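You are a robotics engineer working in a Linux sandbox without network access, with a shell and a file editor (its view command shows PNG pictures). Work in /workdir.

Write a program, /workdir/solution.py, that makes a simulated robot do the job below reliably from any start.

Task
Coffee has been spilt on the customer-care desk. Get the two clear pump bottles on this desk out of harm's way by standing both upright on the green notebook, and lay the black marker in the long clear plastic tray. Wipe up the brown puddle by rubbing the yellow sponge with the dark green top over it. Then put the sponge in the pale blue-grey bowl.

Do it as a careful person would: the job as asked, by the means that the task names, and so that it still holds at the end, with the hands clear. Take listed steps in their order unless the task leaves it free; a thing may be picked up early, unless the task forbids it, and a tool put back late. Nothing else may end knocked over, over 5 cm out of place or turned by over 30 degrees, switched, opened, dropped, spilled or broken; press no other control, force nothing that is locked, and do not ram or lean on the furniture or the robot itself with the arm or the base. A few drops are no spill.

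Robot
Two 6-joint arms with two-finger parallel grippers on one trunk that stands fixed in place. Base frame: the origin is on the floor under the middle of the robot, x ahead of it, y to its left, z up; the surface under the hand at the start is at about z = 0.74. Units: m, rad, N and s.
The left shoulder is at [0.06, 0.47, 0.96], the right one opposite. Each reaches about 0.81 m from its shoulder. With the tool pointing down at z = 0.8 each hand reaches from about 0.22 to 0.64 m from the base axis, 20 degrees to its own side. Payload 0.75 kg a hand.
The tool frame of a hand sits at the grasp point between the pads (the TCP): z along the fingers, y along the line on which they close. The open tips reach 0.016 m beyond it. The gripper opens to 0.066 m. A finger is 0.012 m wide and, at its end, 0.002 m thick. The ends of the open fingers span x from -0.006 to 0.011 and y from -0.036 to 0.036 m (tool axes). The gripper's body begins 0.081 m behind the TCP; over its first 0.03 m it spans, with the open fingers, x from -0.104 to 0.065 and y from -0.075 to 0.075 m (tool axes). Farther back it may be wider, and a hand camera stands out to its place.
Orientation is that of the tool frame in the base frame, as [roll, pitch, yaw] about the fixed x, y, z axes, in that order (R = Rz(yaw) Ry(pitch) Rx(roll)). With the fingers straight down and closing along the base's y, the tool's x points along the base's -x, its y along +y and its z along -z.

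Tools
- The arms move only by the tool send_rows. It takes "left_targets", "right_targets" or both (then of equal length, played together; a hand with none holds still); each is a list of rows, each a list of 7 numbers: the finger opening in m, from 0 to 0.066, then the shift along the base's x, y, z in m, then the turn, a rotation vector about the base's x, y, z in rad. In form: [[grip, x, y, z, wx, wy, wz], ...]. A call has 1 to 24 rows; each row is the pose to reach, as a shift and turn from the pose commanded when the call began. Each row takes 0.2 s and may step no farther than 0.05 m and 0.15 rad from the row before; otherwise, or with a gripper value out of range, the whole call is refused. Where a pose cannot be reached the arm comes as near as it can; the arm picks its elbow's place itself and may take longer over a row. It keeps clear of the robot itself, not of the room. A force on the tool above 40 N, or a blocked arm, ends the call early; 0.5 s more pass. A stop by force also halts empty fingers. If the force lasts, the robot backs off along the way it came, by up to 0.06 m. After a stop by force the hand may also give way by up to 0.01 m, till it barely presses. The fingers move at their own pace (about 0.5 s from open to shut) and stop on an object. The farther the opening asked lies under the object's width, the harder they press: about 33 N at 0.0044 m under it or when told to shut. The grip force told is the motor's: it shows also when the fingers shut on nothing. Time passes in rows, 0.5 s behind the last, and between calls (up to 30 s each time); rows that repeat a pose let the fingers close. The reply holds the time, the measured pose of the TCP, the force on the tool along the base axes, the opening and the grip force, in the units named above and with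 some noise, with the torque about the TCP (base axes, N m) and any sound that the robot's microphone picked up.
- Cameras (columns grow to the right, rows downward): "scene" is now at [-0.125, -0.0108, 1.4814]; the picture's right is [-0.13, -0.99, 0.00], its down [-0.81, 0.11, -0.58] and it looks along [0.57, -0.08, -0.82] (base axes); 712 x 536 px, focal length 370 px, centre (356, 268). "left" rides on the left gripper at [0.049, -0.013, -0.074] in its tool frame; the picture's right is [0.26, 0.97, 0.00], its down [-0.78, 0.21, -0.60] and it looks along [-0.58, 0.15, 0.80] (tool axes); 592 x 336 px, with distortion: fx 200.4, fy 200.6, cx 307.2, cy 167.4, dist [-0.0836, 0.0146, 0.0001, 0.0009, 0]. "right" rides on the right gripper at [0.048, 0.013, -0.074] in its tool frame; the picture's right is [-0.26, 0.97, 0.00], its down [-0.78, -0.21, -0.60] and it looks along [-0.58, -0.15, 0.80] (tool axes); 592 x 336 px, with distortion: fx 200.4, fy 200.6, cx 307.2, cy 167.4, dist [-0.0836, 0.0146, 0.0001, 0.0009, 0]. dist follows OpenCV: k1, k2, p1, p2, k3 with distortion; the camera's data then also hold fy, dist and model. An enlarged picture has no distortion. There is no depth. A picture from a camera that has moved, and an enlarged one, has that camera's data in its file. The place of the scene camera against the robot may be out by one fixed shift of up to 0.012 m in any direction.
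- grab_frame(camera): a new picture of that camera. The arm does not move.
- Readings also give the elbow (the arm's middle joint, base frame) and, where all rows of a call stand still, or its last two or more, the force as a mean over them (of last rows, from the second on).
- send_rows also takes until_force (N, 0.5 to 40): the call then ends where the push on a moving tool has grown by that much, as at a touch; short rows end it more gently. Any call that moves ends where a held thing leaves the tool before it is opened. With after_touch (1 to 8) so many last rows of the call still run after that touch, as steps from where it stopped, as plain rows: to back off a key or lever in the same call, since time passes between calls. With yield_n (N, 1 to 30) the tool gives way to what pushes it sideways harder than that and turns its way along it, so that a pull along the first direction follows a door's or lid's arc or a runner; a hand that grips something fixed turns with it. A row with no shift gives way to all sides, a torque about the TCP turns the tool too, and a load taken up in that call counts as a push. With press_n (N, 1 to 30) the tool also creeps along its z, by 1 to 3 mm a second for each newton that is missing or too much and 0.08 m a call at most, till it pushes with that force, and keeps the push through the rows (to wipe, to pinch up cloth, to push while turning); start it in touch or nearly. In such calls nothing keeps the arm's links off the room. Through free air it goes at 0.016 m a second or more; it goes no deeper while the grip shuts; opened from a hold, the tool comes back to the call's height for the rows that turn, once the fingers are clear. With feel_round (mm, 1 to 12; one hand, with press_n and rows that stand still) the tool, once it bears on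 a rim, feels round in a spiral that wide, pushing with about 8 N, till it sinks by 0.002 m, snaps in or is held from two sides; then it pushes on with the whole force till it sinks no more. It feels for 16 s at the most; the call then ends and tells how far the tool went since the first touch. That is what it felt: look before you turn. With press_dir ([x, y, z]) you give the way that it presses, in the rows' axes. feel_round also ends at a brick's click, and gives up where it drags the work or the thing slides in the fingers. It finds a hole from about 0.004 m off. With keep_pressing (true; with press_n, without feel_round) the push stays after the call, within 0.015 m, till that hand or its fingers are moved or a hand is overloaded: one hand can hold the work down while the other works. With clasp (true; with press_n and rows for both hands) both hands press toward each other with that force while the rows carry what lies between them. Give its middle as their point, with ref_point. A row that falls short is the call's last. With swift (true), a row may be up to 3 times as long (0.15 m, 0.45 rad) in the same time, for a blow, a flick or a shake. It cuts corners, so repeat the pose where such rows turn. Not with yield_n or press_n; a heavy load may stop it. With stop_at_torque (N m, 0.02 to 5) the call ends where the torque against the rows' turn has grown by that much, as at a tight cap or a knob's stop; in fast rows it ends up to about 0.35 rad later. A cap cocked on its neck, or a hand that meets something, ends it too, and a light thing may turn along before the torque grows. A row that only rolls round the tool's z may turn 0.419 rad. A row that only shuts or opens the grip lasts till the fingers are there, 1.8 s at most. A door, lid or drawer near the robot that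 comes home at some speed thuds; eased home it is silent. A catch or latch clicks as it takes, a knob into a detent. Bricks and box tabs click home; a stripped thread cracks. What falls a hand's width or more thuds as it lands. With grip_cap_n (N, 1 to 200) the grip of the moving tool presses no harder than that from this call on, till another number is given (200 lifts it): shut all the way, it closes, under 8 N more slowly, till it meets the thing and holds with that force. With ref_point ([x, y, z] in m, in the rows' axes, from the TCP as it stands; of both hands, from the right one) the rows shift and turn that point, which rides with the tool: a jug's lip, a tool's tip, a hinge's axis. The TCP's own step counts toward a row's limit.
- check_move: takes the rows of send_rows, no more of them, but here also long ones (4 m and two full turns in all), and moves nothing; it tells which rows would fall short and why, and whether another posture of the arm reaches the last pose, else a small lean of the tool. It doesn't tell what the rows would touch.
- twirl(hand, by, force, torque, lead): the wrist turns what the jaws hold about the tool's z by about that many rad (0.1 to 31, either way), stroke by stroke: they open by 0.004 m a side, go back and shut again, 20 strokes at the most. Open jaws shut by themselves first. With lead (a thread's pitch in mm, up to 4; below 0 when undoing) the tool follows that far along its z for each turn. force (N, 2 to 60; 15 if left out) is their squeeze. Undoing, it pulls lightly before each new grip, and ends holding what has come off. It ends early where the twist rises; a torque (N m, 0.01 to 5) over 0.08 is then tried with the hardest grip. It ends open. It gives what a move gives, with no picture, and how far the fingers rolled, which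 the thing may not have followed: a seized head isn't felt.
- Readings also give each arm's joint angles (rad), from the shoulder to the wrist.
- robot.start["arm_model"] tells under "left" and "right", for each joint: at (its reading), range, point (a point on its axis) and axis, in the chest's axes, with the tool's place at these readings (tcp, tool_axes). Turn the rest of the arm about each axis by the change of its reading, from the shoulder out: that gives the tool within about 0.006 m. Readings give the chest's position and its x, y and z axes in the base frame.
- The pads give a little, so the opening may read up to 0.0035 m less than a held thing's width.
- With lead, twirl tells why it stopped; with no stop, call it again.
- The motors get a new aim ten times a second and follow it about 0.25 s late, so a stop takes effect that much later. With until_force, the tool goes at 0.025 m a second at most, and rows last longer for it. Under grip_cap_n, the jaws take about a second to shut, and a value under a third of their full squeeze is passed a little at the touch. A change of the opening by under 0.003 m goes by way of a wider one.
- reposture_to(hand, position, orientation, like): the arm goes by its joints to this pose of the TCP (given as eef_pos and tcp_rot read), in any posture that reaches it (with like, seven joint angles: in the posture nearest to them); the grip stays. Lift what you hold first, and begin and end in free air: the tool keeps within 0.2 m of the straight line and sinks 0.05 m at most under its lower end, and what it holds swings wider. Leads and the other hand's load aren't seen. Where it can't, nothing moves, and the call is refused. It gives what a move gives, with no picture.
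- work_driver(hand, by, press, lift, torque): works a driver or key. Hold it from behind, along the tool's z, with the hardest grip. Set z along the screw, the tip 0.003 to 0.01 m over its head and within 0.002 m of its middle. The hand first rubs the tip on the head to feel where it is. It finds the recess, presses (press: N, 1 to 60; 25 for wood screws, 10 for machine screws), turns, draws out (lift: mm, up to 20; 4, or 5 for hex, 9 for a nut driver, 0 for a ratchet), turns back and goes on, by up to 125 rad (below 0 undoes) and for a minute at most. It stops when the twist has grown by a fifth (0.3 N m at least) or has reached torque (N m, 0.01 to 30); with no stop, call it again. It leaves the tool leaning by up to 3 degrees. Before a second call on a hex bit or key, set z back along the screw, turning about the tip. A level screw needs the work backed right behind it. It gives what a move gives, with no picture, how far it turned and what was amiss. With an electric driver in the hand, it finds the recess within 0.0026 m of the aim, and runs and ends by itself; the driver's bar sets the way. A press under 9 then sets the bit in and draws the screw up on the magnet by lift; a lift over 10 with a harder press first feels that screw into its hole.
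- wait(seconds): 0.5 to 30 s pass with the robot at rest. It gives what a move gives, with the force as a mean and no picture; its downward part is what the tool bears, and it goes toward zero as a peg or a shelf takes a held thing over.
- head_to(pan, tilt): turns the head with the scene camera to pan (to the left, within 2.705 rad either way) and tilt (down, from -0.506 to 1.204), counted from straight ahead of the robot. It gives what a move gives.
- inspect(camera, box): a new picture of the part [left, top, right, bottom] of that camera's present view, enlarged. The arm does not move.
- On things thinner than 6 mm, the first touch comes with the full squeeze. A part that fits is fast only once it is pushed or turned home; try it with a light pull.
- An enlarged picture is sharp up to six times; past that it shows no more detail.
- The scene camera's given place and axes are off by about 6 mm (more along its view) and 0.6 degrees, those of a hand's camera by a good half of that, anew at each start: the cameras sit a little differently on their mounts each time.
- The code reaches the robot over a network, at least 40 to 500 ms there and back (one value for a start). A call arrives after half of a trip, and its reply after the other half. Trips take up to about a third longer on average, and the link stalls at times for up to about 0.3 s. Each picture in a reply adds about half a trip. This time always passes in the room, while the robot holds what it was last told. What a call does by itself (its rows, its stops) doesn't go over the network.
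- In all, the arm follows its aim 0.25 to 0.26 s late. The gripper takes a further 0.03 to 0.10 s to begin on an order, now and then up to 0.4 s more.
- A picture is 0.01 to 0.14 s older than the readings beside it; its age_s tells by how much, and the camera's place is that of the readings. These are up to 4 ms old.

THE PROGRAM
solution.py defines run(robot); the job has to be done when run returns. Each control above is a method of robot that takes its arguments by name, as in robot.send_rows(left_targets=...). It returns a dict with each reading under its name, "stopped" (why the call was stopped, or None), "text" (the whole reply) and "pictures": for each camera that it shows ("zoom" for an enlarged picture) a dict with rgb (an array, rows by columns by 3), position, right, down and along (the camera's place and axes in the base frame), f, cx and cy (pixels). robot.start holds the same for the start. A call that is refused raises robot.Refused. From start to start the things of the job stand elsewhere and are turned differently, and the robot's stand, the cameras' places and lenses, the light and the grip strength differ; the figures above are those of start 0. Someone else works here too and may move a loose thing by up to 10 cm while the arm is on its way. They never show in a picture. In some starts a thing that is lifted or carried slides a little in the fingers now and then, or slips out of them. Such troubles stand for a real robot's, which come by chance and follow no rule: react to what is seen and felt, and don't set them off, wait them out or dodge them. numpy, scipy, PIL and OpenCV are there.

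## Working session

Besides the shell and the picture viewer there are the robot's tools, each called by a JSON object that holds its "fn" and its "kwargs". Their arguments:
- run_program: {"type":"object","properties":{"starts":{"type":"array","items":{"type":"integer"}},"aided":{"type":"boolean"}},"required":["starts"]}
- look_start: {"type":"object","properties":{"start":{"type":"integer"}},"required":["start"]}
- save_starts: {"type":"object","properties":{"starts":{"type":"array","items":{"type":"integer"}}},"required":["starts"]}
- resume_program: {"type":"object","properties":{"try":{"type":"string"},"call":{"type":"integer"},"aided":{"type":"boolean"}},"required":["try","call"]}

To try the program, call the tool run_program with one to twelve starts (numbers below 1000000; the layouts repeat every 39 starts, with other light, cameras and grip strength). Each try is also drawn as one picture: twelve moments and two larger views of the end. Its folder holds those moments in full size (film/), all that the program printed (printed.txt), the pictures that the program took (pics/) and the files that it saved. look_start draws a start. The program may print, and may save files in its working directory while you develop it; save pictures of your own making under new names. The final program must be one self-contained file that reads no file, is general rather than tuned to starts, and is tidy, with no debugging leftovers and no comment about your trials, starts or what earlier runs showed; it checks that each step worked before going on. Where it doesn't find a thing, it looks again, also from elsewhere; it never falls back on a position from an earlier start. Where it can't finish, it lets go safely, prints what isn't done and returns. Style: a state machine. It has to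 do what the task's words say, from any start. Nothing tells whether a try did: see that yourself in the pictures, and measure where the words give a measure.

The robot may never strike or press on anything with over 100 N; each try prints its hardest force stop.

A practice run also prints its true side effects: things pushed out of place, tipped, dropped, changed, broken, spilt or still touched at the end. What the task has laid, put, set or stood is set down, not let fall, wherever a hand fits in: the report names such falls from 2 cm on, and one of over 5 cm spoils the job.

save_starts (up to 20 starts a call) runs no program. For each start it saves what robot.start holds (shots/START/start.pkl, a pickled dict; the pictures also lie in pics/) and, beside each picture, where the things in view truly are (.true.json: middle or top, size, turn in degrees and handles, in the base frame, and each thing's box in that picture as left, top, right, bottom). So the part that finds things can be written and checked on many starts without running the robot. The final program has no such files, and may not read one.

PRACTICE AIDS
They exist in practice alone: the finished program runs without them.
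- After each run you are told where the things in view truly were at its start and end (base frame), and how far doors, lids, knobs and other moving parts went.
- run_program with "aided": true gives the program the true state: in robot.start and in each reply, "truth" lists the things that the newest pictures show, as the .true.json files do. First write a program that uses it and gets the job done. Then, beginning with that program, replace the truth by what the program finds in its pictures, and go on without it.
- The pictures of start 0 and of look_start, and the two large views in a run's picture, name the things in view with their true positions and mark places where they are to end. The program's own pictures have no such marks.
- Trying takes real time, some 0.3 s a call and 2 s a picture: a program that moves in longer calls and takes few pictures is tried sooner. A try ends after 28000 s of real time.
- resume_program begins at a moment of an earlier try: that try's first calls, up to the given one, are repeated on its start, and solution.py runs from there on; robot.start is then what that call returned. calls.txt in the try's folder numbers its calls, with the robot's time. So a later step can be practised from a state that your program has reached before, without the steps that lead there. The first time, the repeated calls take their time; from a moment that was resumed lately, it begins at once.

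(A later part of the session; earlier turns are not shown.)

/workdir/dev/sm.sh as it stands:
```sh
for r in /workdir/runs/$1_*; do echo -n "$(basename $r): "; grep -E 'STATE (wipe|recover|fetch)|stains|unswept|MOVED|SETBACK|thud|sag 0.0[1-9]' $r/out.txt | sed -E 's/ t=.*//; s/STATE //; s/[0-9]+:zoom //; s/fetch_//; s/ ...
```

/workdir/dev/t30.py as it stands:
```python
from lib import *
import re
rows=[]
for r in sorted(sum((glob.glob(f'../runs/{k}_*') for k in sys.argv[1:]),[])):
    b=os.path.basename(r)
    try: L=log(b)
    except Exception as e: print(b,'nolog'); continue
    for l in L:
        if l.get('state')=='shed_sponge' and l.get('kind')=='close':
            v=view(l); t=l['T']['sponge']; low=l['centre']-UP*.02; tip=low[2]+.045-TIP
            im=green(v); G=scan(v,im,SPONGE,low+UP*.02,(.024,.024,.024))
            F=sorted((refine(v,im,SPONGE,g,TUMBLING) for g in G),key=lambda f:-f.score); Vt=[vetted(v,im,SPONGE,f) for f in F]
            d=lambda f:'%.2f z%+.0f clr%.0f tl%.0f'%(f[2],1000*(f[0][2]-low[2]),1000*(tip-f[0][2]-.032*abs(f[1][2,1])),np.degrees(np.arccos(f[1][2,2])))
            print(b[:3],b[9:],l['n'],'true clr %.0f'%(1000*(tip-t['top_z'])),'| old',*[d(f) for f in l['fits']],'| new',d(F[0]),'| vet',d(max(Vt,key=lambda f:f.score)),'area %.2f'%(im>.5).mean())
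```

{"fn": "run_program", "kwargs": {"starts": [106,103,112,113,114,115,116,117,118,119], "aided": true}}

```text
start 106: the program ran to its end; ended at 499 s after 269 calls; force stops 0; side effects: sponge was let fall 4 cm into its place; picture: runs/039_start106/film.png
truly, at the start (base frame, m): front sanitizer bottle middle [0.484, -0.028, 0.835], turned -77.0 degrees; notebook middle [0.328, 0.139, 0.746], turned -1.0 degrees; back sanitizer bottle middle [0.622, -0.067, 0.831], turned -6.0 degrees; marker middle [0.43, -0.333, 0.749], turned -180.0 degrees; acrylic pen tray top [0.352, -0.43, 0.743], turned 180.0 degrees; sponge middle [0.267, -0.071, 0.756]; plastic bowl middle [0.29, -0.26, 0.768], turned 180.0 degrees; front sanitizer bottle pump middle [0.48, -0.026, 0.95], slid to -0.0 (shut 0.0, open 0.013); marker cap middle [0.429, -0.38, 0.75], turned -180.0 degrees; acrylic pen tray middle [0.352, -0.43, 0.764], turned 180.0 degrees; tick key middle [0.582, -0.37, 0.758], slid to 0.0 (shut 0.0, open 0.003); tab key middle [0.575, -0.389, 0.757], slid to 0.0 (shut 0.0, open 0.003); caps key middle [0.566, -0.406, 0.756], slid to 0.0 (shut 0.0, open 0.003); control key middle [0.541, -0.434, 0.754], slid to 0.0 (shut 0.0, open 0.003); shift key middle [0.559, -0.424, 0.755], slid to 0.0 (shut 0.0, open 0.003); escape key middle [0.594, -0.352, 0.759], slid to 0.0 (shut 0.0, open 0.003)
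truly, at the end (base frame, m): front sanitizer bottle middle [0.35, 0.18, 0.848], turned -58.0 degrees; notebook middle [0.328, 0.139, 0.746], turned -1.0 degrees; back sanitizer bottle middle [0.317, 0.087, 0.844], turned 23.0 degrees; marker middle [0.358, -0.426, 0.753], turned 95.0 degrees; acrylic pen tray top [0.353, -0.427, 0.743], turned -178.0 degrees; sponge middle [0.301, -0.273, 0.782]; plastic bowl middle [0.318, -0.29, 0.768], turned 178.0 degrees; acrylic pen tray middle [0.353, -0.427, 0.764], turned -178.0 degrees; marker cap middle [0.31, -0.43, 0.754], turned 95.0 degrees; front sanitizer bottle pump middle [0.345, 0.181, 0.963], slid to -0.0 (shut 0.0, open 0.013); mug middle [0.54, 0.63, 0.787], turned 20.0 degrees; control key middle [0.541, -0.434, 0.754], slid to 0.0 (shut 0.0, open 0.003); function key middle [0.561, -0.448, 0.754], slid to 0.0 (shut 0.0, open 0.003); shift key middle [0.559, -0.424, 0.755], slid to 0.0 (shut 0.0, open 0.003); caps key middle [0.566, -0.406, 0.756], slid to 0.0 (shut 0.0, open 0.003); tab key middle [0.575, -0.389, 0.757], slid to 0.0 (shut 0.0, open 0.003)
truly, parts that move: front sanitizer bottle pump slides from 0 (shut) to 13 (open) mm: -0 at the start, -0 to -0 on the way, -0 at the end; tick key slides from 0 (shut) to 3 (open) mm: 0 at the start, 0 to 0 on the way, 0 at the end; tab key slides from 0 (shut) to 3 (open) mm: 0 at the start, 0 to 0 on the way, 0 at the end; caps key slides from 0 (shut) to 3 (open) mm: 0 at the start, 0 to 0 on the way, 0 at the end; control key slides from 0 (shut) to 3 (open) mm: 0 at the start, 0 to 0 on the way, 0 at the end; shift key slides from 0 (shut) to 3 (open) mm: 0 at the start, 0 to 0 on the way, 0 at the end; escape key slides from 0 (shut) to 3 (open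) mm: 0 at the start, 0 to 0 on the way, 0 at the end; one key slides from 0 (shut) to 3 (open) mm: 0 at the start, 0 to 0 on the way, 0 at the end
Setback in shed_sponge: the load has slipped
Setback in survey: not to be seen: sponge
Setback in survey: not to be seen: sponge
Setback in survey: not to be seen: sponge
Setback in survey: not to be seen: sponge
Not done: wiping up the puddle; putting the sponge in the bowl

start 103: the program ran to its end; ended at 386 s after 181 calls; force stops 0; side effects: none; picture: runs/039_start103/film.png
truly, at the start (base frame, m): front sanitizer bottle middle [0.554, 0.021, 0.835], turned 177.0 degrees; notebook middle [0.331, 0.202, 0.746], turned -58.0 degrees; back sanitizer bottle middle [0.565, -0.065, 0.831], turned 23.0 degrees; marker middle [0.48, -0.233, 0.749], turned -180.0 degrees; acrylic pen tray top [0.402, -0.33, 0.743], turned 180.0 degrees; sponge middle [0.278, -0.011, 0.756]; plastic bowl middle [0.34, -0.16, 0.768], turned 180.0 degrees; back sanitizer bottle pump middle [0.569, -0.063, 0.942], slid to -0.0 (shut 0.0, open 0.013); front sanitizer bottle pump middle [0.557, 0.024, 0.95], slid to -0.0 (shut 0.0, open 0.013); acrylic pen tray middle [0.402, -0.33, 0.764], turned 180.0 degrees; marker cap middle [0.479, -0.281, 0.75], turned -180.0 degrees; control key middle [0.591, -0.334, 0.754], slid to 0.0 (shut 0.0, open 0.003); caps key middle [0.616, -0.306, 0.756], slid to 0.0 (shut 0.0, open 0.003); tab key middle [0.625, -0.289, 0.757], slid to 0.0 (shut 0.0, open 0.003); tick key middle [0.632, -0.27, 0.758], slid to 0.0 (shut 0.0, open 0.003); shift key middle [0.609, -0.324, 0.755], slid to 0.0 (shut 0.0, open 0.003)
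truly, at the end (base frame, m): front sanitizer bottle middle [0.368, 0.233, 0.848], turned -178.0 degrees; notebook middle [0.331, 0.202, 0.746], turned -58.0 degrees; back sanitizer bottle middle [0.296, 0.163, 0.844], turned 54.0 degrees; marker middle [0.411, -0.331, 0.753], turned 92.0 degrees; acrylic pen tray top [0.402, -0.331, 0.743], turned -180.0 degrees; sponge middle [0.366, -0.172, 0.762]; plastic bowl middle [0.359, -0.171, 0.768], turned 180.0 degrees; front sanitizer bottle pump middle [0.371, 0.236, 0.963], slid to -0.0 (shut 0.0, open 0.013); back sanitizer bottle pump middle [0.298, 0.166, 0.955], slid to -0.0 (shut 0.0, open 0.013); marker cap middle [0.364, -0.332, 0.754], turned 92.0 degrees; acrylic pen tray middle [0.402, -0.331, 0.764], turned -180.0 degrees; ticket card middle [0.57, 0.42, 0.74], turned -87.0 degrees; mug middle [0.59, 0.73, 0.787], turned 20.0 degrees
truly, parts that move: back sanitizer bottle pump slides from 0 (shut) to 13 (open) mm: -0 at the start, -0 to -0 on the way, -0 at the end; front sanitizer bottle pump slides from 0 (shut) to 13 (open) mm: -0 at the start, -0 to -0 on the way, -0 at the end; control key slides from 0 (shut) to 3 (open) mm: 0 at the start, 0 to 0 on the way, 0 at the end; caps key slides from 0 (shut) to 3 (open) mm: 0 at the start, 0 to 0 on the way, 0 at the end; tab key slides from 0 (shut) to 3 (open) mm: 0 at the start, 0 to 0 on the way, 0 at the end; tick key slides from 0 (shut) to 3 (open) mm: 0 at the start, 0 to 0 on the way, 0 at the end; shift key slides from 0 (shut) to 3 (open) mm: 0 at the start, 0 to 0 on the way, 0 at the end; escape key slides from 0 (shut) to 3 (open) mm: 0 at the start, 0 to 0 on the way, 0 at the end
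The job is done.

start 112: the program ran to its end; ended at 362 s after 186 calls; force stops 0; side effects: none; picture: runs/039_start112/film.png
truly, at the start (base frame, m): front sanitizer bottle middle [0.534, 0.122, 0.835], turned 17.0 degrees; notebook middle [0.35, 0.298, 0.746], turned -82.0 degrees; back sanitizer bottle middle [0.638, 0.092, 0.831], turned 32.0 degrees; marker middle [0.48, -0.183, 0.749], turned -180.0 degrees; acrylic pen tray top [0.402, -0.28, 0.743], turned 180.0 degrees; sponge middle [0.3, 0.068, 0.756]; plastic bowl middle [0.341, -0.125, 0.768], turned -64.0 degrees; front sanitizer bottle pump middle [0.532, 0.118, 0.95], slid to -0.0 (shut 0.0, open 0.013); back sanitizer bottle pump middle [0.641, 0.094, 0.942], slid to -0.0 (shut 0.0, open 0.013); acrylic pen tray middle [0.402, -0.28, 0.764], turned 180.0 degrees; marker cap middle [0.479, -0.231, 0.75], turned -180.0 degrees; extension card middle [0.56, 0.31, 0.74], turned -94.0 degrees
truly, at the end (base frame, m): front sanitizer bottle middle [0.392, 0.31, 0.848], turned 28.0 degrees; notebook middle [0.35, 0.298, 0.746], turned -82.0 degrees; back sanitizer bottle middle [0.304, 0.277, 0.844], turned 27.0 degrees; marker middle [0.414, -0.283, 0.753], turned 90.0 degrees; acrylic pen tray top [0.403, -0.281, 0.743], turned 179.0 degrees; sponge middle [0.346, -0.132, 0.763]; plastic bowl middle [0.341, -0.126, 0.768], turned -64.0 degrees; front sanitizer bottle pump middle [0.391, 0.306, 0.963], slid to -0.0 (shut 0.0, open 0.013); back sanitizer bottle pump middle [0.307, 0.279, 0.955], slid to -0.0 (shut 0.0, open 0.013); marker cap middle [0.366, -0.282, 0.754], turned 90.0 degrees; acrylic pen tray middle [0.403, -0.281, 0.764], turned 179.0 degrees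; ticket card middle [0.57, 0.47, 0.74], turned -87.0 degrees
truly, parts that move: front sanitizer bottle pump slides from 0 (shut) to 13 (open) mm: -0 at the start, -0 to -0 on the way, -0 at the end; back sanitizer bottle pump slides from 0 (shut) to 13 (open) mm: -0 at the start, -0 to -0 on the way, -0 at the end; escape key slides from 0 (shut) to 3 (open) mm: 0 at the start, 0 to 0 on the way, 0 at the end; tick key slides from 0 (shut) to 3 (open) mm: 0 at the start, 0 to 0 on the way, 0 at the end; one key slides from 0 (shut) to 3 (open) mm: 0 at the start, 0 to 0 on the way, 0 at the end; function one key slides from 0 (shut) to 3 (open) mm: 0 at the start, 0 to 0 on the way, 0 at the end; tab key slides from 0 (shut) to 3 (open) mm: 0 at the start, 0 to 0 on the way, 0 at the end; function two key slides from 0 (shut) to 3 (open) mm: 0 at the start, 0 to 0 on the way, 0 at the end
The job is done.

start 113: the program ran to its end; ended at 364 s after 197 calls; force stops 0; side effects: none; picture: runs/039_start113/film.png
truly, at the start (base frame, m): front sanitizer bottle middle [0.57, -0.026, 0.835], turned 177.0 degrees; notebook middle [0.352, 0.175, 0.746], turned 169.0 degrees; back sanitizer bottle middle [0.622, -0.144, 0.831], turned 170.0 degrees; marker middle [0.53, -0.333, 0.749], turned -180.0 degrees; acrylic pen tray top [0.453, -0.43, 0.743], turned -180.0 degrees; sponge middle [0.333, -0.028, 0.756]; plastic bowl middle [0.381, -0.243, 0.768], turned 83.0 degrees; back sanitizer bottle pump middle [0.618, -0.144, 0.942], slid to -0.0 (shut 0.0, open 0.013); acrylic pen tray middle [0.453, -0.43, 0.764], turned -180.0 degrees; marker cap middle [0.529, -0.38, 0.75], turned -180.0 degrees; front sanitizer bottle pump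 middle [0.573, -0.023, 0.95], slid to -0.0 (shut 0.0, open 0.013); mug middle [0.64, 0.63, 0.787], turned 20.0 degrees; coaching phone speaker key middle [0.691, 0.731, 0.78], slid to 0.0 (shut 0.0, open 0.002); coaching phone mute key middle [0.708, 0.731, 0.801], slid to 0.0 (shut 0.0, open 0.002); control key middle [0.641, -0.434, 0.754], slid to 0.0 (shut 0.0, open 0.003); coaching phone hash key middle [0.691, 0.765, 0.78], slid to 0.0 (shut 0.0, open 0.002)
truly, at the end (base frame, m): front sanitizer bottle middle [0.378, 0.214, 0.848], turned -177.0 degrees; notebook middle [0.352, 0.175, 0.746], turned 169.0 degrees; back sanitizer bottle middle [0.332, 0.135, 0.844], turned -151.0 degrees; marker middle [0.467, -0.434, 0.753], turned 90.0 degrees; acrylic pen tray top [0.453, -0.433, 0.743], turned 179.0 degrees; sponge middle [0.385, -0.254, 0.763]; plastic bowl middle [0.391, -0.263, 0.768], turned 82.0 degrees; front sanitizer bottle pump middle [0.381, 0.217, 0.963], slid to -0.0 (shut 0.0, open 0.013); marker cap middle [0.419, -0.433, 0.754], turned 90.0 degrees; acrylic pen tray middle [0.453, -0.433, 0.764], turned 179.0 degrees; back sanitizer bottle pump middle [0.328, 0.132, 0.955], slid to -0.0 (shut 0.0, open 0.013); mug middle [0.64, 0.63, 0.787], turned 20.0 degrees
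truly, parts that move: back sanitizer bottle pump slides from 0 (shut) to 13 (open) mm: -0 at the start, -0 to -0 on the way, -0 at the end; front sanitizer bottle pump slides from 0 (shut) to 13 (open) mm: -0 at the start, -0 to -0 on the way, -0 at the end; coaching phone speaker key slides from 0 (shut) to 2 (open) mm: 0 at the start, 0 to 0 on the way, 0 at the end; coaching phone mute key slides from 0 (shut) to 2 (open) mm: 0 at the start, 0 to 0 on the way, 0 at the end; control key slides from 0 (shut) to 3 (open) mm: 0 at the start, 0 to 0 on the way, 0 at the end; coaching phone hash key slides from 0 (shut) to 2 (open) mm: 0 at the start, 0 to 0 on the way, 0 at the end; tick key slides from 0 (shut) to 3 (open) mm: 0 at the start, 0 to 0 on the way, 0 at the end; caps key slides from 0 (shut) to 3 (open) mm: 0 at the start, 0 to 0 on the way, 0 at the end
The job is done.

start 114: the program ran to its end; ended at 436 s after 216 calls; force stops 0; side effects: none; picture: runs/039_start114/film.png
truly, at the start (base frame, m): front sanitizer bottle middle [0.547, 0.309, 0.835], turned 172.0 degrees; notebook middle [0.341, 0.455, 0.746], turned -122.0 degrees; back sanitizer bottle middle [0.644, 0.239, 0.831], turned 161.0 degrees; marker middle [0.48, 0.017, 0.749], turned -180.0 degrees; acrylic pen tray top [0.402, -0.08, 0.743], turned 180.0 degrees; sponge middle [0.281, 0.262, 0.756]; plastic bowl middle [0.34, 0.07, 0.768], turned 59.0 degrees; acrylic pen tray middle [0.402, -0.08, 0.764], turned 180.0 degrees; front sanitizer bottle pump middle [0.55, 0.311, 0.95], slid to -0.0 (shut 0.0, open 0.013); marker cap middle [0.479, -0.031, 0.75], turned -180.0 degrees; back sanitizer bottle pump middle [0.64, 0.24, 0.942], slid to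 -0.0 (shut 0.0, open 0.013); extension card middle [0.56, 0.51, 0.74], turned -94.0 degrees; control key middle [0.591, -0.084, 0.754], slid to 0.0 (shut 0.0, open 0.003); shift key middle [0.61, -0.074, 0.755], slid to 0.0 (shut 0.0, open 0.003); caps key middle [0.616, -0.056, 0.756], slid to 0.0 (shut 0.0, open 0.003); tab key middle [0.625, -0.039, 0.757], slid to 0.0 (shut 0.0, open 0.003)
truly, at the end (base frame, m): front sanitizer bottle middle [0.39, 0.457, 0.848], turned -172.0 degrees; notebook middle [0.341, 0.455, 0.746], turned -122.0 degrees; back sanitizer bottle middle [0.291, 0.481, 0.844], turned -175.0 degrees; marker middle [0.378, -0.099, 0.753], turned -93.0 degrees; acrylic pen tray top [0.403, -0.083, 0.743], turned 179.0 degrees; sponge middle [0.374, 0.087, 0.763]; plastic bowl middle [0.367, 0.081, 0.768], turned 62.0 degrees; back sanitizer bottle pump middle [0.287, 0.48, 0.955], slid to -0.0 (shut 0.0, open 0.013); front sanitizer bottle pump middle [0.393, 0.46, 0.963], slid to -0.0 (shut 0.0, open 0.013); chair left armrest middle [0.545, -0.604, 0.752], slid to 0.065 (shut 0.0, open 0.07); extension card middle [0.56, 0.51, 0.74], turned -94.0 degrees; ticket card middle [0.57, 0.67, 0.74], turned -87.0 degrees
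truly, parts that move: front sanitizer bottle pump slides from 0 (shut) to 13 (open) mm: -0 at the start, -0 to -0 on the way, -0 at the end; back sanitizer bottle pump slides from 0 (shut) to 13 (open) mm: -0 at the start, -0 to -0 on the way, -0 at the end; control key slides from 0 (shut) to 3 (open) mm: 0 at the start, 0 to 0 on the way, 0 at the end; shift key slides from 0 (shut) to 3 (open) mm: 0 at the start, 0 to 0 on the way, 0 at the end; caps key slides from 0 (shut) to 3 (open) mm: 0 at the start, 0 to 0 on the way, 0 at the end; tab key slides from 0 (shut) to 3 (open) mm: 0 at the start, 0 to 0 on the way, 0 at the end; tick key slides from 0 (shut) to 3 (open) mm: 0 at the start, 0 to 0 on the way, 0 at the end; function key slides from 0 (shut) to 3 (open) mm: 0 at the start, 0 to 0 on the way, 0 at the end
The job is done.

start 115: the program ran to its end; ended at 357 s after 191 calls; force stops 0; side effects: none; picture: runs/039_start115/film.png
truly, at the start (base frame, m): front sanitizer bottle middle [0.585, 0.002, 0.835], turned -46.0 degrees; notebook middle [0.418, 0.104, 0.746], turned 90.0 degrees; back sanitizer bottle middle [0.66, -0.105, 0.831], turned -28.0 degrees; marker middle [0.53, -0.283, 0.749], turned -180.0 degrees; acrylic pen tray top [0.452, -0.38, 0.743], turned 180.0 degrees; sponge middle [0.375, -0.039, 0.756]; plastic bowl middle [0.39, -0.195, 0.768], turned -178.0 degrees; acrylic pen tray middle [0.452, -0.38, 0.764], turned 180.0 degrees; front sanitizer bottle pump middle [0.581, 0.002, 0.95], slid to -0.0 (shut 0.0, open 0.013); marker cap middle [0.529, -0.331, 0.75], turned -180.0 degrees; back sanitizer bottle pump middle [0.664, -0.107, 0.942], slid to -0.0 (shut 0.0, open 0.013); mug middle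 [0.64, 0.68, 0.787], turned 20.0 degrees; coaching phone speaker key middle [0.691, 0.781, 0.78], slid to 0.0 (shut 0.0, open 0.002); coaching phone mute key middle [0.709, 0.781, 0.801], slid to 0.0 (shut 0.0, open 0.002); control key middle [0.641, -0.384, 0.754], slid to 0.0 (shut 0.0, open 0.003); coaching phone hold key middle [0.727, 0.781, 0.823], slid to 0.0 (shut 0.0, open 0.002)
truly, at the end (base frame, m): front sanitizer bottle middle [0.466, 0.112, 0.848], turned -53.0 degrees; notebook middle [0.418, 0.104, 0.746], turned 90.0 degrees; back sanitizer bottle middle [0.361, 0.138, 0.844], turned 4.0 degrees; marker middle [0.463, -0.388, 0.753], turned 88.0 degrees; acrylic pen tray top [0.452, -0.387, 0.743], turned 179.0 degrees; sponge middle [0.403, -0.191, 0.762]; plastic bowl middle [0.397, -0.193, 0.768], turned -179.0 degrees; marker cap middle [0.416, -0.386, 0.754], turned 88.0 degrees; acrylic pen tray middle [0.452, -0.387, 0.764], turned 179.0 degrees; back sanitizer bottle pump middle [0.365, 0.138, 0.955], slid to -0.0 (shut 0.0, open 0.013); front sanitizer bottle pump middle [0.461, 0.113, 0.963], slid to -0.0 (shut 0.0, open 0.013)
truly, parts that move: front sanitizer bottle pump slides from 0 (shut) to 13 (open) mm: -0 at the start, -0 to -0 on the way, -0 at the end; back sanitizer bottle pump slides from 0 (shut) to 13 (open) mm: -0 at the start, -0 to -0 on the way, -0 at the end; coaching phone speaker key slides from 0 (shut) to 2 (open) mm: 0 at the start, 0 to 0 on the way, 0 at the end; coaching phone mute key slides from 0 (shut) to 2 (open) mm: 0 at the start, 0 to 0 on the way, 0 at the end; control key slides from 0 (shut) to 3 (open) mm: 0 at the start, 0 to 0 on the way, 0 at the end; coaching phone hold key slides from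 0 (shut) to 2 (open) mm: 0 at the start, 0 to 0 on the way, 0 at the end; caps key slides from 0 (shut) to 3 (open) mm: 0 at the start, 0 to 0 on the way, 0 at the end; tick key slides from 0 (shut) to 3 (open) mm: 0 at the start, 0 to 0 on the way, 0 at the end
The job is done.

start 116: the program ran to its end; ended at 432 s after 190 calls; force stops 0; side effects: none; picture: runs/039_start116/film.png
truly, at the start (base frame, m): front sanitizer bottle middle [0.558, 0.029, 0.835], turned -161.0 degrees; notebook middle [0.358, 0.216, 0.746], turned 124.0 degrees; back sanitizer bottle middle [0.553, -0.088, 0.831], turned -101.0 degrees; marker middle [0.48, -0.283, 0.749], turned -180.0 degrees; acrylic pen tray top [0.402, -0.38, 0.743], turned 180.0 degrees; sponge middle [0.282, -0.055, 0.756]; plastic bowl middle [0.34, -0.21, 0.768], turned 180.0 degrees; front sanitizer bottle pump middle [0.56, 0.033, 0.95], slid to -0.0 (shut 0.0, open 0.013); back sanitizer bottle pump middle [0.553, -0.092, 0.942], slid to -0.0 (shut 0.0, open 0.013); acrylic pen tray middle [0.402, -0.38, 0.764], turned 180.0 degrees; marker cap middle [0.479, -0.331, 0.75], turned -180.0 degrees; extension card middle [0.56, 0.21, 0.74], turned -94.0 degrees; control key middle [0.591, -0.384, 0.754], slid to 0.0 (shut 0.0, open 0.003); caps key middle [0.616, -0.356, 0.756], slid to 0.0 (shut 0.0, open 0.003); shift key middle [0.609, -0.374, 0.755], slid to 0.0 (shut 0.0, open 0.003); tab key middle [0.625, -0.339, 0.757], slid to 0.0 (shut 0.0, open 0.003)
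truly, at the end (base frame, m): front sanitizer bottle middle [0.39, 0.259, 0.848], turned -152.0 degrees; notebook middle [0.358, 0.216, 0.746], turned 124.0 degrees; back sanitizer bottle middle [0.33, 0.188, 0.844], turned -87.0 degrees; marker middle [0.41, -0.381, 0.753], turned 97.0 degrees; acrylic pen tray top [0.403, -0.382, 0.743], turned -178.0 degrees; sponge middle [0.34, -0.213, 0.761]; plastic bowl middle [0.34, -0.21, 0.768], turned -180.0 degrees; front sanitizer bottle pump middle [0.391, 0.263, 0.963], slid to -0.0 (shut 0.0, open 0.013); marker cap middle [0.363, -0.386, 0.754], turned 97.0 degrees; back sanitizer bottle pump middle [0.33, 0.184, 0.955], slid to -0.0 (shut 0.0, open 0.013); acrylic pen tray middle [0.403, -0.382, 0.764], turned -178.0 degrees; mug middle [0.59, 0.68, 0.787], turned 20.0 degrees; control key middle [0.591, -0.384, 0.754], slid to 0.0 (shut 0.0, open 0.003); ticket card middle [0.57, 0.37, 0.74], turned -87.0 degrees
truly, parts that move: front sanitizer bottle pump slides from 0 (shut) to 13 (open) mm: -0 at the start, -0 to -0 on the way, -0 at the end; back sanitizer bottle pump slides from 0 (shut) to 13 (open) mm: -0 at the start, -0 to -0 on the way, -0 at the end; control key slides from 0 (shut) to 3 (open) mm: 0 at the start, 0 to 0 on the way, 0 at the end; caps key slides from 0 (shut) to 3 (open) mm: 0 at the start, 0 to 0 on the way, 0 at the end; shift key slides from 0 (shut) to 3 (open) mm: 0 at the start, 0 to 0 on the way, 0 at the end; tab key slides from 0 (shut) to 3 (open) mm: 0 at the start, 0 to 0 on the way, 0 at the end; function key slides from 0 (shut) to 3 (open) mm: 0 at the start, 0 to 0 on the way, 0 at the end; escape key slides from 0 (shut) to 3 (open) mm: 0 at the start, 0 to 0 on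 the way, 0 at the end
The job is done.

start 117: the program ran to its end; ended at 360 s after 191 calls; force stops 0; side effects: none; picture: runs/039_start117/film.png
truly, at the start (base frame, m): front sanitizer bottle middle [0.547, 0.009, 0.835], turned 172.0 degrees; notebook middle [0.369, 0.113, 0.746], turned -45.0 degrees; back sanitizer bottle middle [0.643, -0.13, 0.831], turned 67.0 degrees; marker middle [0.48, -0.283, 0.749], turned -180.0 degrees; acrylic pen tray top [0.402, -0.38, 0.743], turned 180.0 degrees; sponge middle [0.285, -0.076, 0.756]; plastic bowl middle [0.342, -0.224, 0.768], turned -165.0 degrees; acrylic pen tray middle [0.402, -0.38, 0.764], turned 180.0 degrees; marker cap middle [0.479, -0.331, 0.75], turned -180.0 degrees; back sanitizer bottle pump middle [0.644, -0.126, 0.942], slid to -0.0 (shut 0.0, open 0.013); front sanitizer bottle pump middle [0.55, 0.011, 0.95], slid to -0.0 (shut 0.0, open 0.013); mug middle [0.59, 0.68, 0.787], turned 20.0 degrees; control key middle [0.591, -0.384, 0.754], slid to 0.0 (shut 0.0, open 0.003); tick key middle [0.632, -0.32, 0.758], slid to 0.0 (shut 0.0, open 0.003); caps key middle [0.616, -0.356, 0.756], slid to 0.0 (shut 0.0, open 0.003); tab key middle [0.625, -0.339, 0.757], slid to 0.0 (shut 0.0, open 0.003)
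truly, at the end (base frame, m): front sanitizer bottle middle [0.398, 0.151, 0.848], turned 172.0 degrees; notebook middle [0.369, 0.113, 0.746], turned -45.0 degrees; back sanitizer bottle middle [0.322, 0.09, 0.844], turned 101.0 degrees; marker middle [0.406, -0.38, 0.753], turned 94.0 degrees; acrylic pen tray top [0.402, -0.38, 0.743], turned -180.0 degrees; sponge middle [0.343, -0.222, 0.76]; plastic bowl middle [0.344, -0.223, 0.768], turned -165.0 degrees; marker cap middle [0.359, -0.382, 0.754], turned 94.0 degrees; acrylic pen tray middle [0.402, -0.38, 0.764], turned -180.0 degrees; front sanitizer bottle pump middle [0.402, 0.154, 0.963], slid to -0.0 (shut 0.0, open 0.013); mug middle [0.59, 0.68, 0.787], turned 20.0 degrees; control key middle [0.591, -0.384, 0.754], slid to 0.0 (shut 0.0, open 0.003); ticket card middle [0.57, 0.37, 0.74], turned -87.0 degrees; back sanitizer bottle pump middle [0.32, 0.094, 0.955], slid to -0.0 (shut 0.0, open 0.013); function key middle [0.611, -0.398, 0.754], slid to 0.0 (shut 0.0, open 0.003)
truly, parts that move: back sanitizer bottle pump slides from 0 (shut) to 13 (open) mm: -0 at the start, -0 to -0 on the way, -0 at the end; front sanitizer bottle pump slides from 0 (shut) to 13 (open) mm: -0 at the start, -0 to -0 on the way, -0 at the end; control key slides from 0 (shut) to 3 (open) mm: 0 at the start, 0 to 0 on the way, 0 at the end; tick key slides from 0 (shut) to 3 (open) mm: 0 at the start, 0 to 0 on the way, 0 at the end; caps key slides from 0 (shut) to 3 (open) mm: 0 at the start, 0 to 0 on the way, 0 at the end; tab key slides from 0 (shut) to 3 (open) mm: 0 at the start, 0 to 0 on the way, 0 at the end; shift key slides from 0 (shut) to 3 (open) mm: 0 at the start, 0 to 0 on the way, 0 at the end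; function key slides from 0 (shut) to 3 (open) mm: 0 at the start, 0 to 0 on the way, 0 at the end
The job is done.

start 118: the program ran to its end; ended at 348 s after 187 calls; force stops 0; side effects: none; picture: runs/039_start118/film.png
truly, at the start (base frame, m): front sanitizer bottle middle [0.581, 0.067, 0.835], turned 168.0 degrees; notebook middle [0.374, 0.173, 0.746], turned 132.0 degrees; back sanitizer bottle middle [0.634, -0.092, 0.831], turned 42.0 degrees; marker middle [0.53, -0.233, 0.749], turned -180.0 degrees; acrylic pen tray top [0.453, -0.33, 0.743], turned -180.0 degrees; sponge middle [0.37, -0.01, 0.756]; plastic bowl middle [0.384, -0.177, 0.768], turned 39.0 degrees; acrylic pen tray middle [0.453, -0.33, 0.764], turned -180.0 degrees; marker cap middle [0.529, -0.28, 0.75], turned -180.0 degrees; back sanitizer bottle pump middle [0.637, -0.089, 0.942], slid to -0.0 (shut 0.0, open 0.013); control key middle [0.641, -0.334, 0.754], slid to 0.0 (shut 0.0, open 0.003); shift key middle [0.66, -0.324, 0.755], slid to 0.0 (shut 0.0, open 0.003); function key middle [0.661, -0.348, 0.754], slid to 0.0 (shut 0.0, open 0.003); caps key middle [0.666, -0.306, 0.756], slid to 0.0 (shut 0.0, open 0.003); tab key middle [0.675, -0.288, 0.757], slid to 0.0 (shut 0.0, open 0.003); tick key middle [0.682, -0.27, 0.758], slid to 0.0 (shut 0.0, open 0.003)
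truly, at the end (base frame, m): front sanitizer bottle middle [0.415, 0.201, 0.848], turned 155.0 degrees; notebook middle [0.374, 0.173, 0.746], turned 132.0 degrees; back sanitizer bottle middle [0.328, 0.152, 0.844], turned 77.0 degrees; marker middle [0.457, -0.335, 0.753], turned 94.0 degrees; acrylic pen tray top [0.452, -0.333, 0.743], turned -179.0 degrees; sponge middle [0.391, -0.173, 0.762]; plastic bowl middle [0.385, -0.176, 0.768], turned 39.0 degrees; front sanitizer bottle pump middle [0.419, 0.202, 0.963], slid to -0.0 (shut 0.0, open 0.013); marker cap middle [0.409, -0.337, 0.754], turned 94.0 degrees; back sanitizer bottle pump middle [0.329, 0.156, 0.955], slid to -0.0 (shut 0.0, open 0.013); acrylic pen tray middle [0.452, -0.333, 0.764], turned -179.0 degrees
truly, parts that move: back sanitizer bottle pump slides from 0 (shut) to 13 (open) mm: -0 at the start, -0 to -0 on the way, -0 at the end; control key slides from 0 (shut) to 3 (open) mm: 0 at the start, 0 to 0 on the way, 0 at the end; shift key slides from 0 (shut) to 3 (open) mm: 0 at the start, 0 to 0 on the way, 0 at the end; function key slides from 0 (shut) to 3 (open) mm: 0 at the start, 0 to 0 on the way, 0 at the end; caps key slides from 0 (shut) to 3 (open) mm: 0 at the start, 0 to 0 on the way, 0 at the end; tab key slides from 0 (shut) to 3 (open) mm: 0 at the start, 0 to 0 on the way, 0 at the end; tick key slides from 0 (shut) to 3 (open) mm: 0 at the start, 0 to 0 on the way, 0 at the end; front sanitizer bottle pump slides from 0 (shut) to 13 (open) mm: -0 at the start, -0 to 1.9 on the way, -0 at the end
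The job is done.

start 119: the program ran to its end; ended at 347 s after 186 calls; force stops 0; side effects: none; picture: runs/039_start119/film.png
truly, at the start (base frame, m): front sanitizer bottle middle [0.546, 0.078, 0.835], turned 77.0 degrees; notebook middle [0.363, 0.242, 0.746], turned 35.0 degrees; back sanitizer bottle middle [0.574, -0.08, 0.831], turned -122.0 degrees; marker middle [0.48, -0.233, 0.749], turned -180.0 degrees; acrylic pen tray top [0.402, -0.33, 0.743], turned 180.0 degrees; sponge middle [0.31, 0.016, 0.756]; plastic bowl middle [0.342, -0.167, 0.768], turned 8.0 degrees; back sanitizer bottle pump middle [0.572, -0.084, 0.942], slid to -0.0 (shut 0.0, open 0.013); mug middle [0.59, 0.73, 0.787], turned 20.0 degrees; acrylic pen tray middle [0.402, -0.33, 0.764], turned 180.0 degrees; front sanitizer bottle pump middle [0.548, 0.074, 0.95], slid to -0.0 (shut 0.0, open 0.013); marker cap middle [0.479, -0.281, 0.75], turned -180.0 degrees; coaching phone speaker key middle [0.641, 0.831, 0.78], slid to 0.0 (shut 0.0, open 0.002); coaching phone mute key middle [0.659, 0.831, 0.801], slid to 0.0 (shut 0.0, open 0.002); coaching phone hold key middle [0.677, 0.831, 0.823], slid to 0.0 (shut 0.0, open 0.002); coaching phone hash key middle [0.641, 0.865, 0.78], slid to 0.0 (shut 0.0, open 0.002)
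truly, at the end (base frame, m): front sanitizer bottle middle [0.337, 0.292, 0.848], turned 85.0 degrees; notebook middle [0.363, 0.242, 0.746], turned 35.0 degrees; back sanitizer bottle middle [0.375, 0.206, 0.844], turned -94.0 degrees; marker middle [0.407, -0.333, 0.753], turned 88.0 degrees; acrylic pen tray top [0.403, -0.333, 0.743], turned 178.0 degrees; sponge middle [0.346, -0.168, 0.761]; plastic bowl middle [0.344, -0.167, 0.768], turned 8.0 degrees; front sanitizer bottle pump middle [0.339, 0.289, 0.963], slid to -0.0 (shut 0.0, open 0.013); back sanitizer bottle pump middle [0.375, 0.202, 0.955], slid to -0.0 (shut 0.0, open 0.013); marker cap middle [0.359, -0.331, 0.754], turned 88.0 degrees; acrylic pen tray middle [0.403, -0.333, 0.764], turned 178.0 degrees; ticket card middle [0.57, 0.42, 0.74], turned -87.0 degrees; mug middle [0.59, 0.73, 0.787], turned 20.0 degrees
truly, parts that move: back sanitizer bottle pump slides from 0 (shut) to 13 (open) mm: -0 at the start, -0 to -0 on the way, -0 at the end; front sanitizer bottle pump slides from 0 (shut) to 13 (open) mm: -0 at the start, -0 to -0 on the way, -0 at the end; coaching phone speaker key slides from 0 (shut) to 2 (open) mm: 0 at the start, 0 to 0 on the way, 0 at the end; coaching phone mute key slides from 0 (shut) to 2 (open) mm: 0 at the start, 0 to 0 on the way, 0 at the end; coaching phone hold key slides from 0 (shut) to 2 (open) mm: 0 at the start, 0 to 0 on the way, 0 at the end; coaching phone hash key slides from 0 (shut) to 2 (open) mm: 0 at the start, 0 to 0 on the way, 0 at the end; escape key slides from 0 (shut) to 3 (open) mm: 0 at the start, 0 to 0 on the way, 0 at the end; tick key slides from 0 (shut) to 3 (open) mm: 0 at the start, 0 to 0 on the way, 0 at the end
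The job is done.
```

```bash
cd /workdir/dev; sh sm.sh 039 | cut -c1-400; python t30.py 039 | cut -c1-52; for r in ../runs/039_*; do echo $(basename $r) $(grep -c 'left the tool' $r/out.txt) $(grep RUNG $r/out.txt | cut -d' ' -f4-) '|' $(awk '/STATE fetch_sponge/{f=1} f&&/jaws 0.0 /{print $5"/"$6}' $r/out.txt); done
```

```text
039_start103: bottle;bottle;marker;sponge;wipe;unswept 0 1019;stains 0;170 MOVED plastic bowl [0.341, -0.159, 0.768] [0.359, -0.171, 0.768] 0;stains 0;
039_start106: bottle;bottle;marker;sponge;wipe;unswept 0 1066;stains 0;177 MOVED plastic bowl [0.289, -0.261, 0.768] [0.298, -0.267, 0.768] 0;178 SETBACK Halt('the load has slipped');178 recover;181 MOVED sponge [0.312, -0.279, 0.767] [0.324, -0.291, 0.766] None;181 MOVED plastic bowl [0.303, -0.272, 0.768] [0.318, -0.29, 0.768] 0;182 MOVED sponge [0.324, -0.291, 0.766] [0.301, -0.273, 0.782] None
039_start112: bottle;bottle;marker;sponge;wipe;unswept 0 1030;stains 0;stains 0;
039_start113: bottle;sag 0.0135 0.0311;sag 0.0138 0.0311;sag 0.0134 0.0311;sag 0.0135 0.0311;sag 0.0137 0.0311;sag 0.0135 0.0311;sag 0.0136 0.0311;sag 0.0135 0.0311;sag 0.0140 0.0311;bottle;marker;sponge;wipe;unswept 0 1052;stains 0;186 MOVED plastic bowl [0.38, -0.243, 0.768] [0.391, -0.263, 0.768] 0;stains 0;
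039_start114: bottle;bottle;marker;sponge;wipe;unswept 0 1064;stains 0;177 MOVED plastic bowl [0.34, 0.069, 0.768] [0.362, 0.081, 0.768] 0;179 MOVED plastic bowl [0.362, 0.081, 0.768] [0.368, 0.088, 0.769] 1;184 MOVED plastic bowl [0.368, 0.087, 0.768] [0.366, 0.086, 0.776] 11;187 MOVED plastic bowl [0.365, 0.087, 0.776] [0.365, 0.091, 0.768] 0;189 MOVED plastic bowl [0.365, 0.091, 0.768] [0.355, 
039_start115: bottle;bottle;marker;sponge;wipe;unswept 0 1079;stains 0;stains 0;
039_start116: bottle;bottle;marker;sponge;wipe;unswept 0 1095;stains 0;stains 0;
039_start117: bottle;bottle;marker;sponge;wipe;unswept 0 1092;stains 0;stains 0;
039_start118: bottle;sag 0.0311 0.0201;sag 0.0312 0.0201;sag 0.0312 0.0201;sag 0.0316 0.0201;sag 0.0312 0.0201;sag 0.0314 0.0201;sag 0.0314 0.0201;sag 0.0312 0.0201;bottle;marker;sponge;wipe;unswept 0 1084;stains 0;stains 0;
039_start119: bottle;bottle;marker;sponge;wipe;unswept 0 1104;stains 0;stains 0;
039 103 176 true clr 16 | old 0.86 z+6 clr21 tl4 | n
039 112 180 true clr 20 | old 0.83 z+1 clr26 tl4 | n
039 113 192 true clr -2 | old 0.68 z-10 clr31 tl18 |
039 114 183 true clr -5 | old | new 0.25 z+23 clr6 t
039 114 197 true clr 19 | old 0.89 z+8 clr20 tl3 | n
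039 114 211 true clr 14 | old 0.84 z+10 clr18 tl3 | 
039 115 186 true clr 16 | old 0.94 z+5 clr22 tl3 | n
039 116 185 true clr 19 | old 0.95 z+6 clr22 tl1 | n
039 117 186 true clr 15 | old 0.94 z+12 clr17 tl2 | 
039 118 182 true clr 20 | old 0.91 z+4 clr24 tl4 | n
039 119 181 true clr 23 | old 0.88 z+4 clr24 tl2 | n
039_start103 0 d17 0.78 d3 0.781 d-11 0.781 | 0.049/4.9 0.0435/7.1 0.0437/4.6 0.0/11.8
039_start106 1 d18 0.777 d5 0.777 | 0.0481/5.4 0.0446/6.7 0.0471/4.5 0.0334/4.5 0.0/18.0
039_start112 0 d9 0.781 d-5 0.781 d-20 0.781 | 0.0494/4.2 0.0477/5.1 0.0286/4.1 0.0/0.0
039_start113 0 d16 0.778 d3 0.778 d0 0.789 | 0.0481/5.0 0.0439/6.8 0.0437/5.0 0.0/0.3
039_start114 0 d18 0.778 d-1 0.778 d7 0.796 | 0.0493/4.8 0.044/7.3 0.0461/4.9 0.0/20.2 0.0/4.9 0.0/0.1 0.0/0.1 0.0181/5.2 0.0/10.1 0.0/0.0
039_start115 0 d14 0.78 d1 0.781 d-12 0.781 | 0.0486/4.6 0.0465/5.8 0.0406/4.3 0.0/0.0
039_start116 0 d12 0.777 d0 0.778 d-15 0.778 | 0.0481/4.6 0.0422/7.0 0.0425/4.7 0.0/0.4
039_start117 0 d19 0.779 d4 0.778 d-9 0.777 | 0.0498/4.6 0.0498/5.2 0.0475/4.5 0.0269/4.9
039_start118 0 d13 0.78 d-1 0.78 d-14 0.78 | 0.0474/5.2 0.0474/5.1 0.0411/4.5 0.0/0.1
039_start119 0 d10 0.778 d-4 0.778 d-17 0.778 | 0.0486/4.3 0.0406/6.3 0.0423/4.6 0.0/0.1
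```

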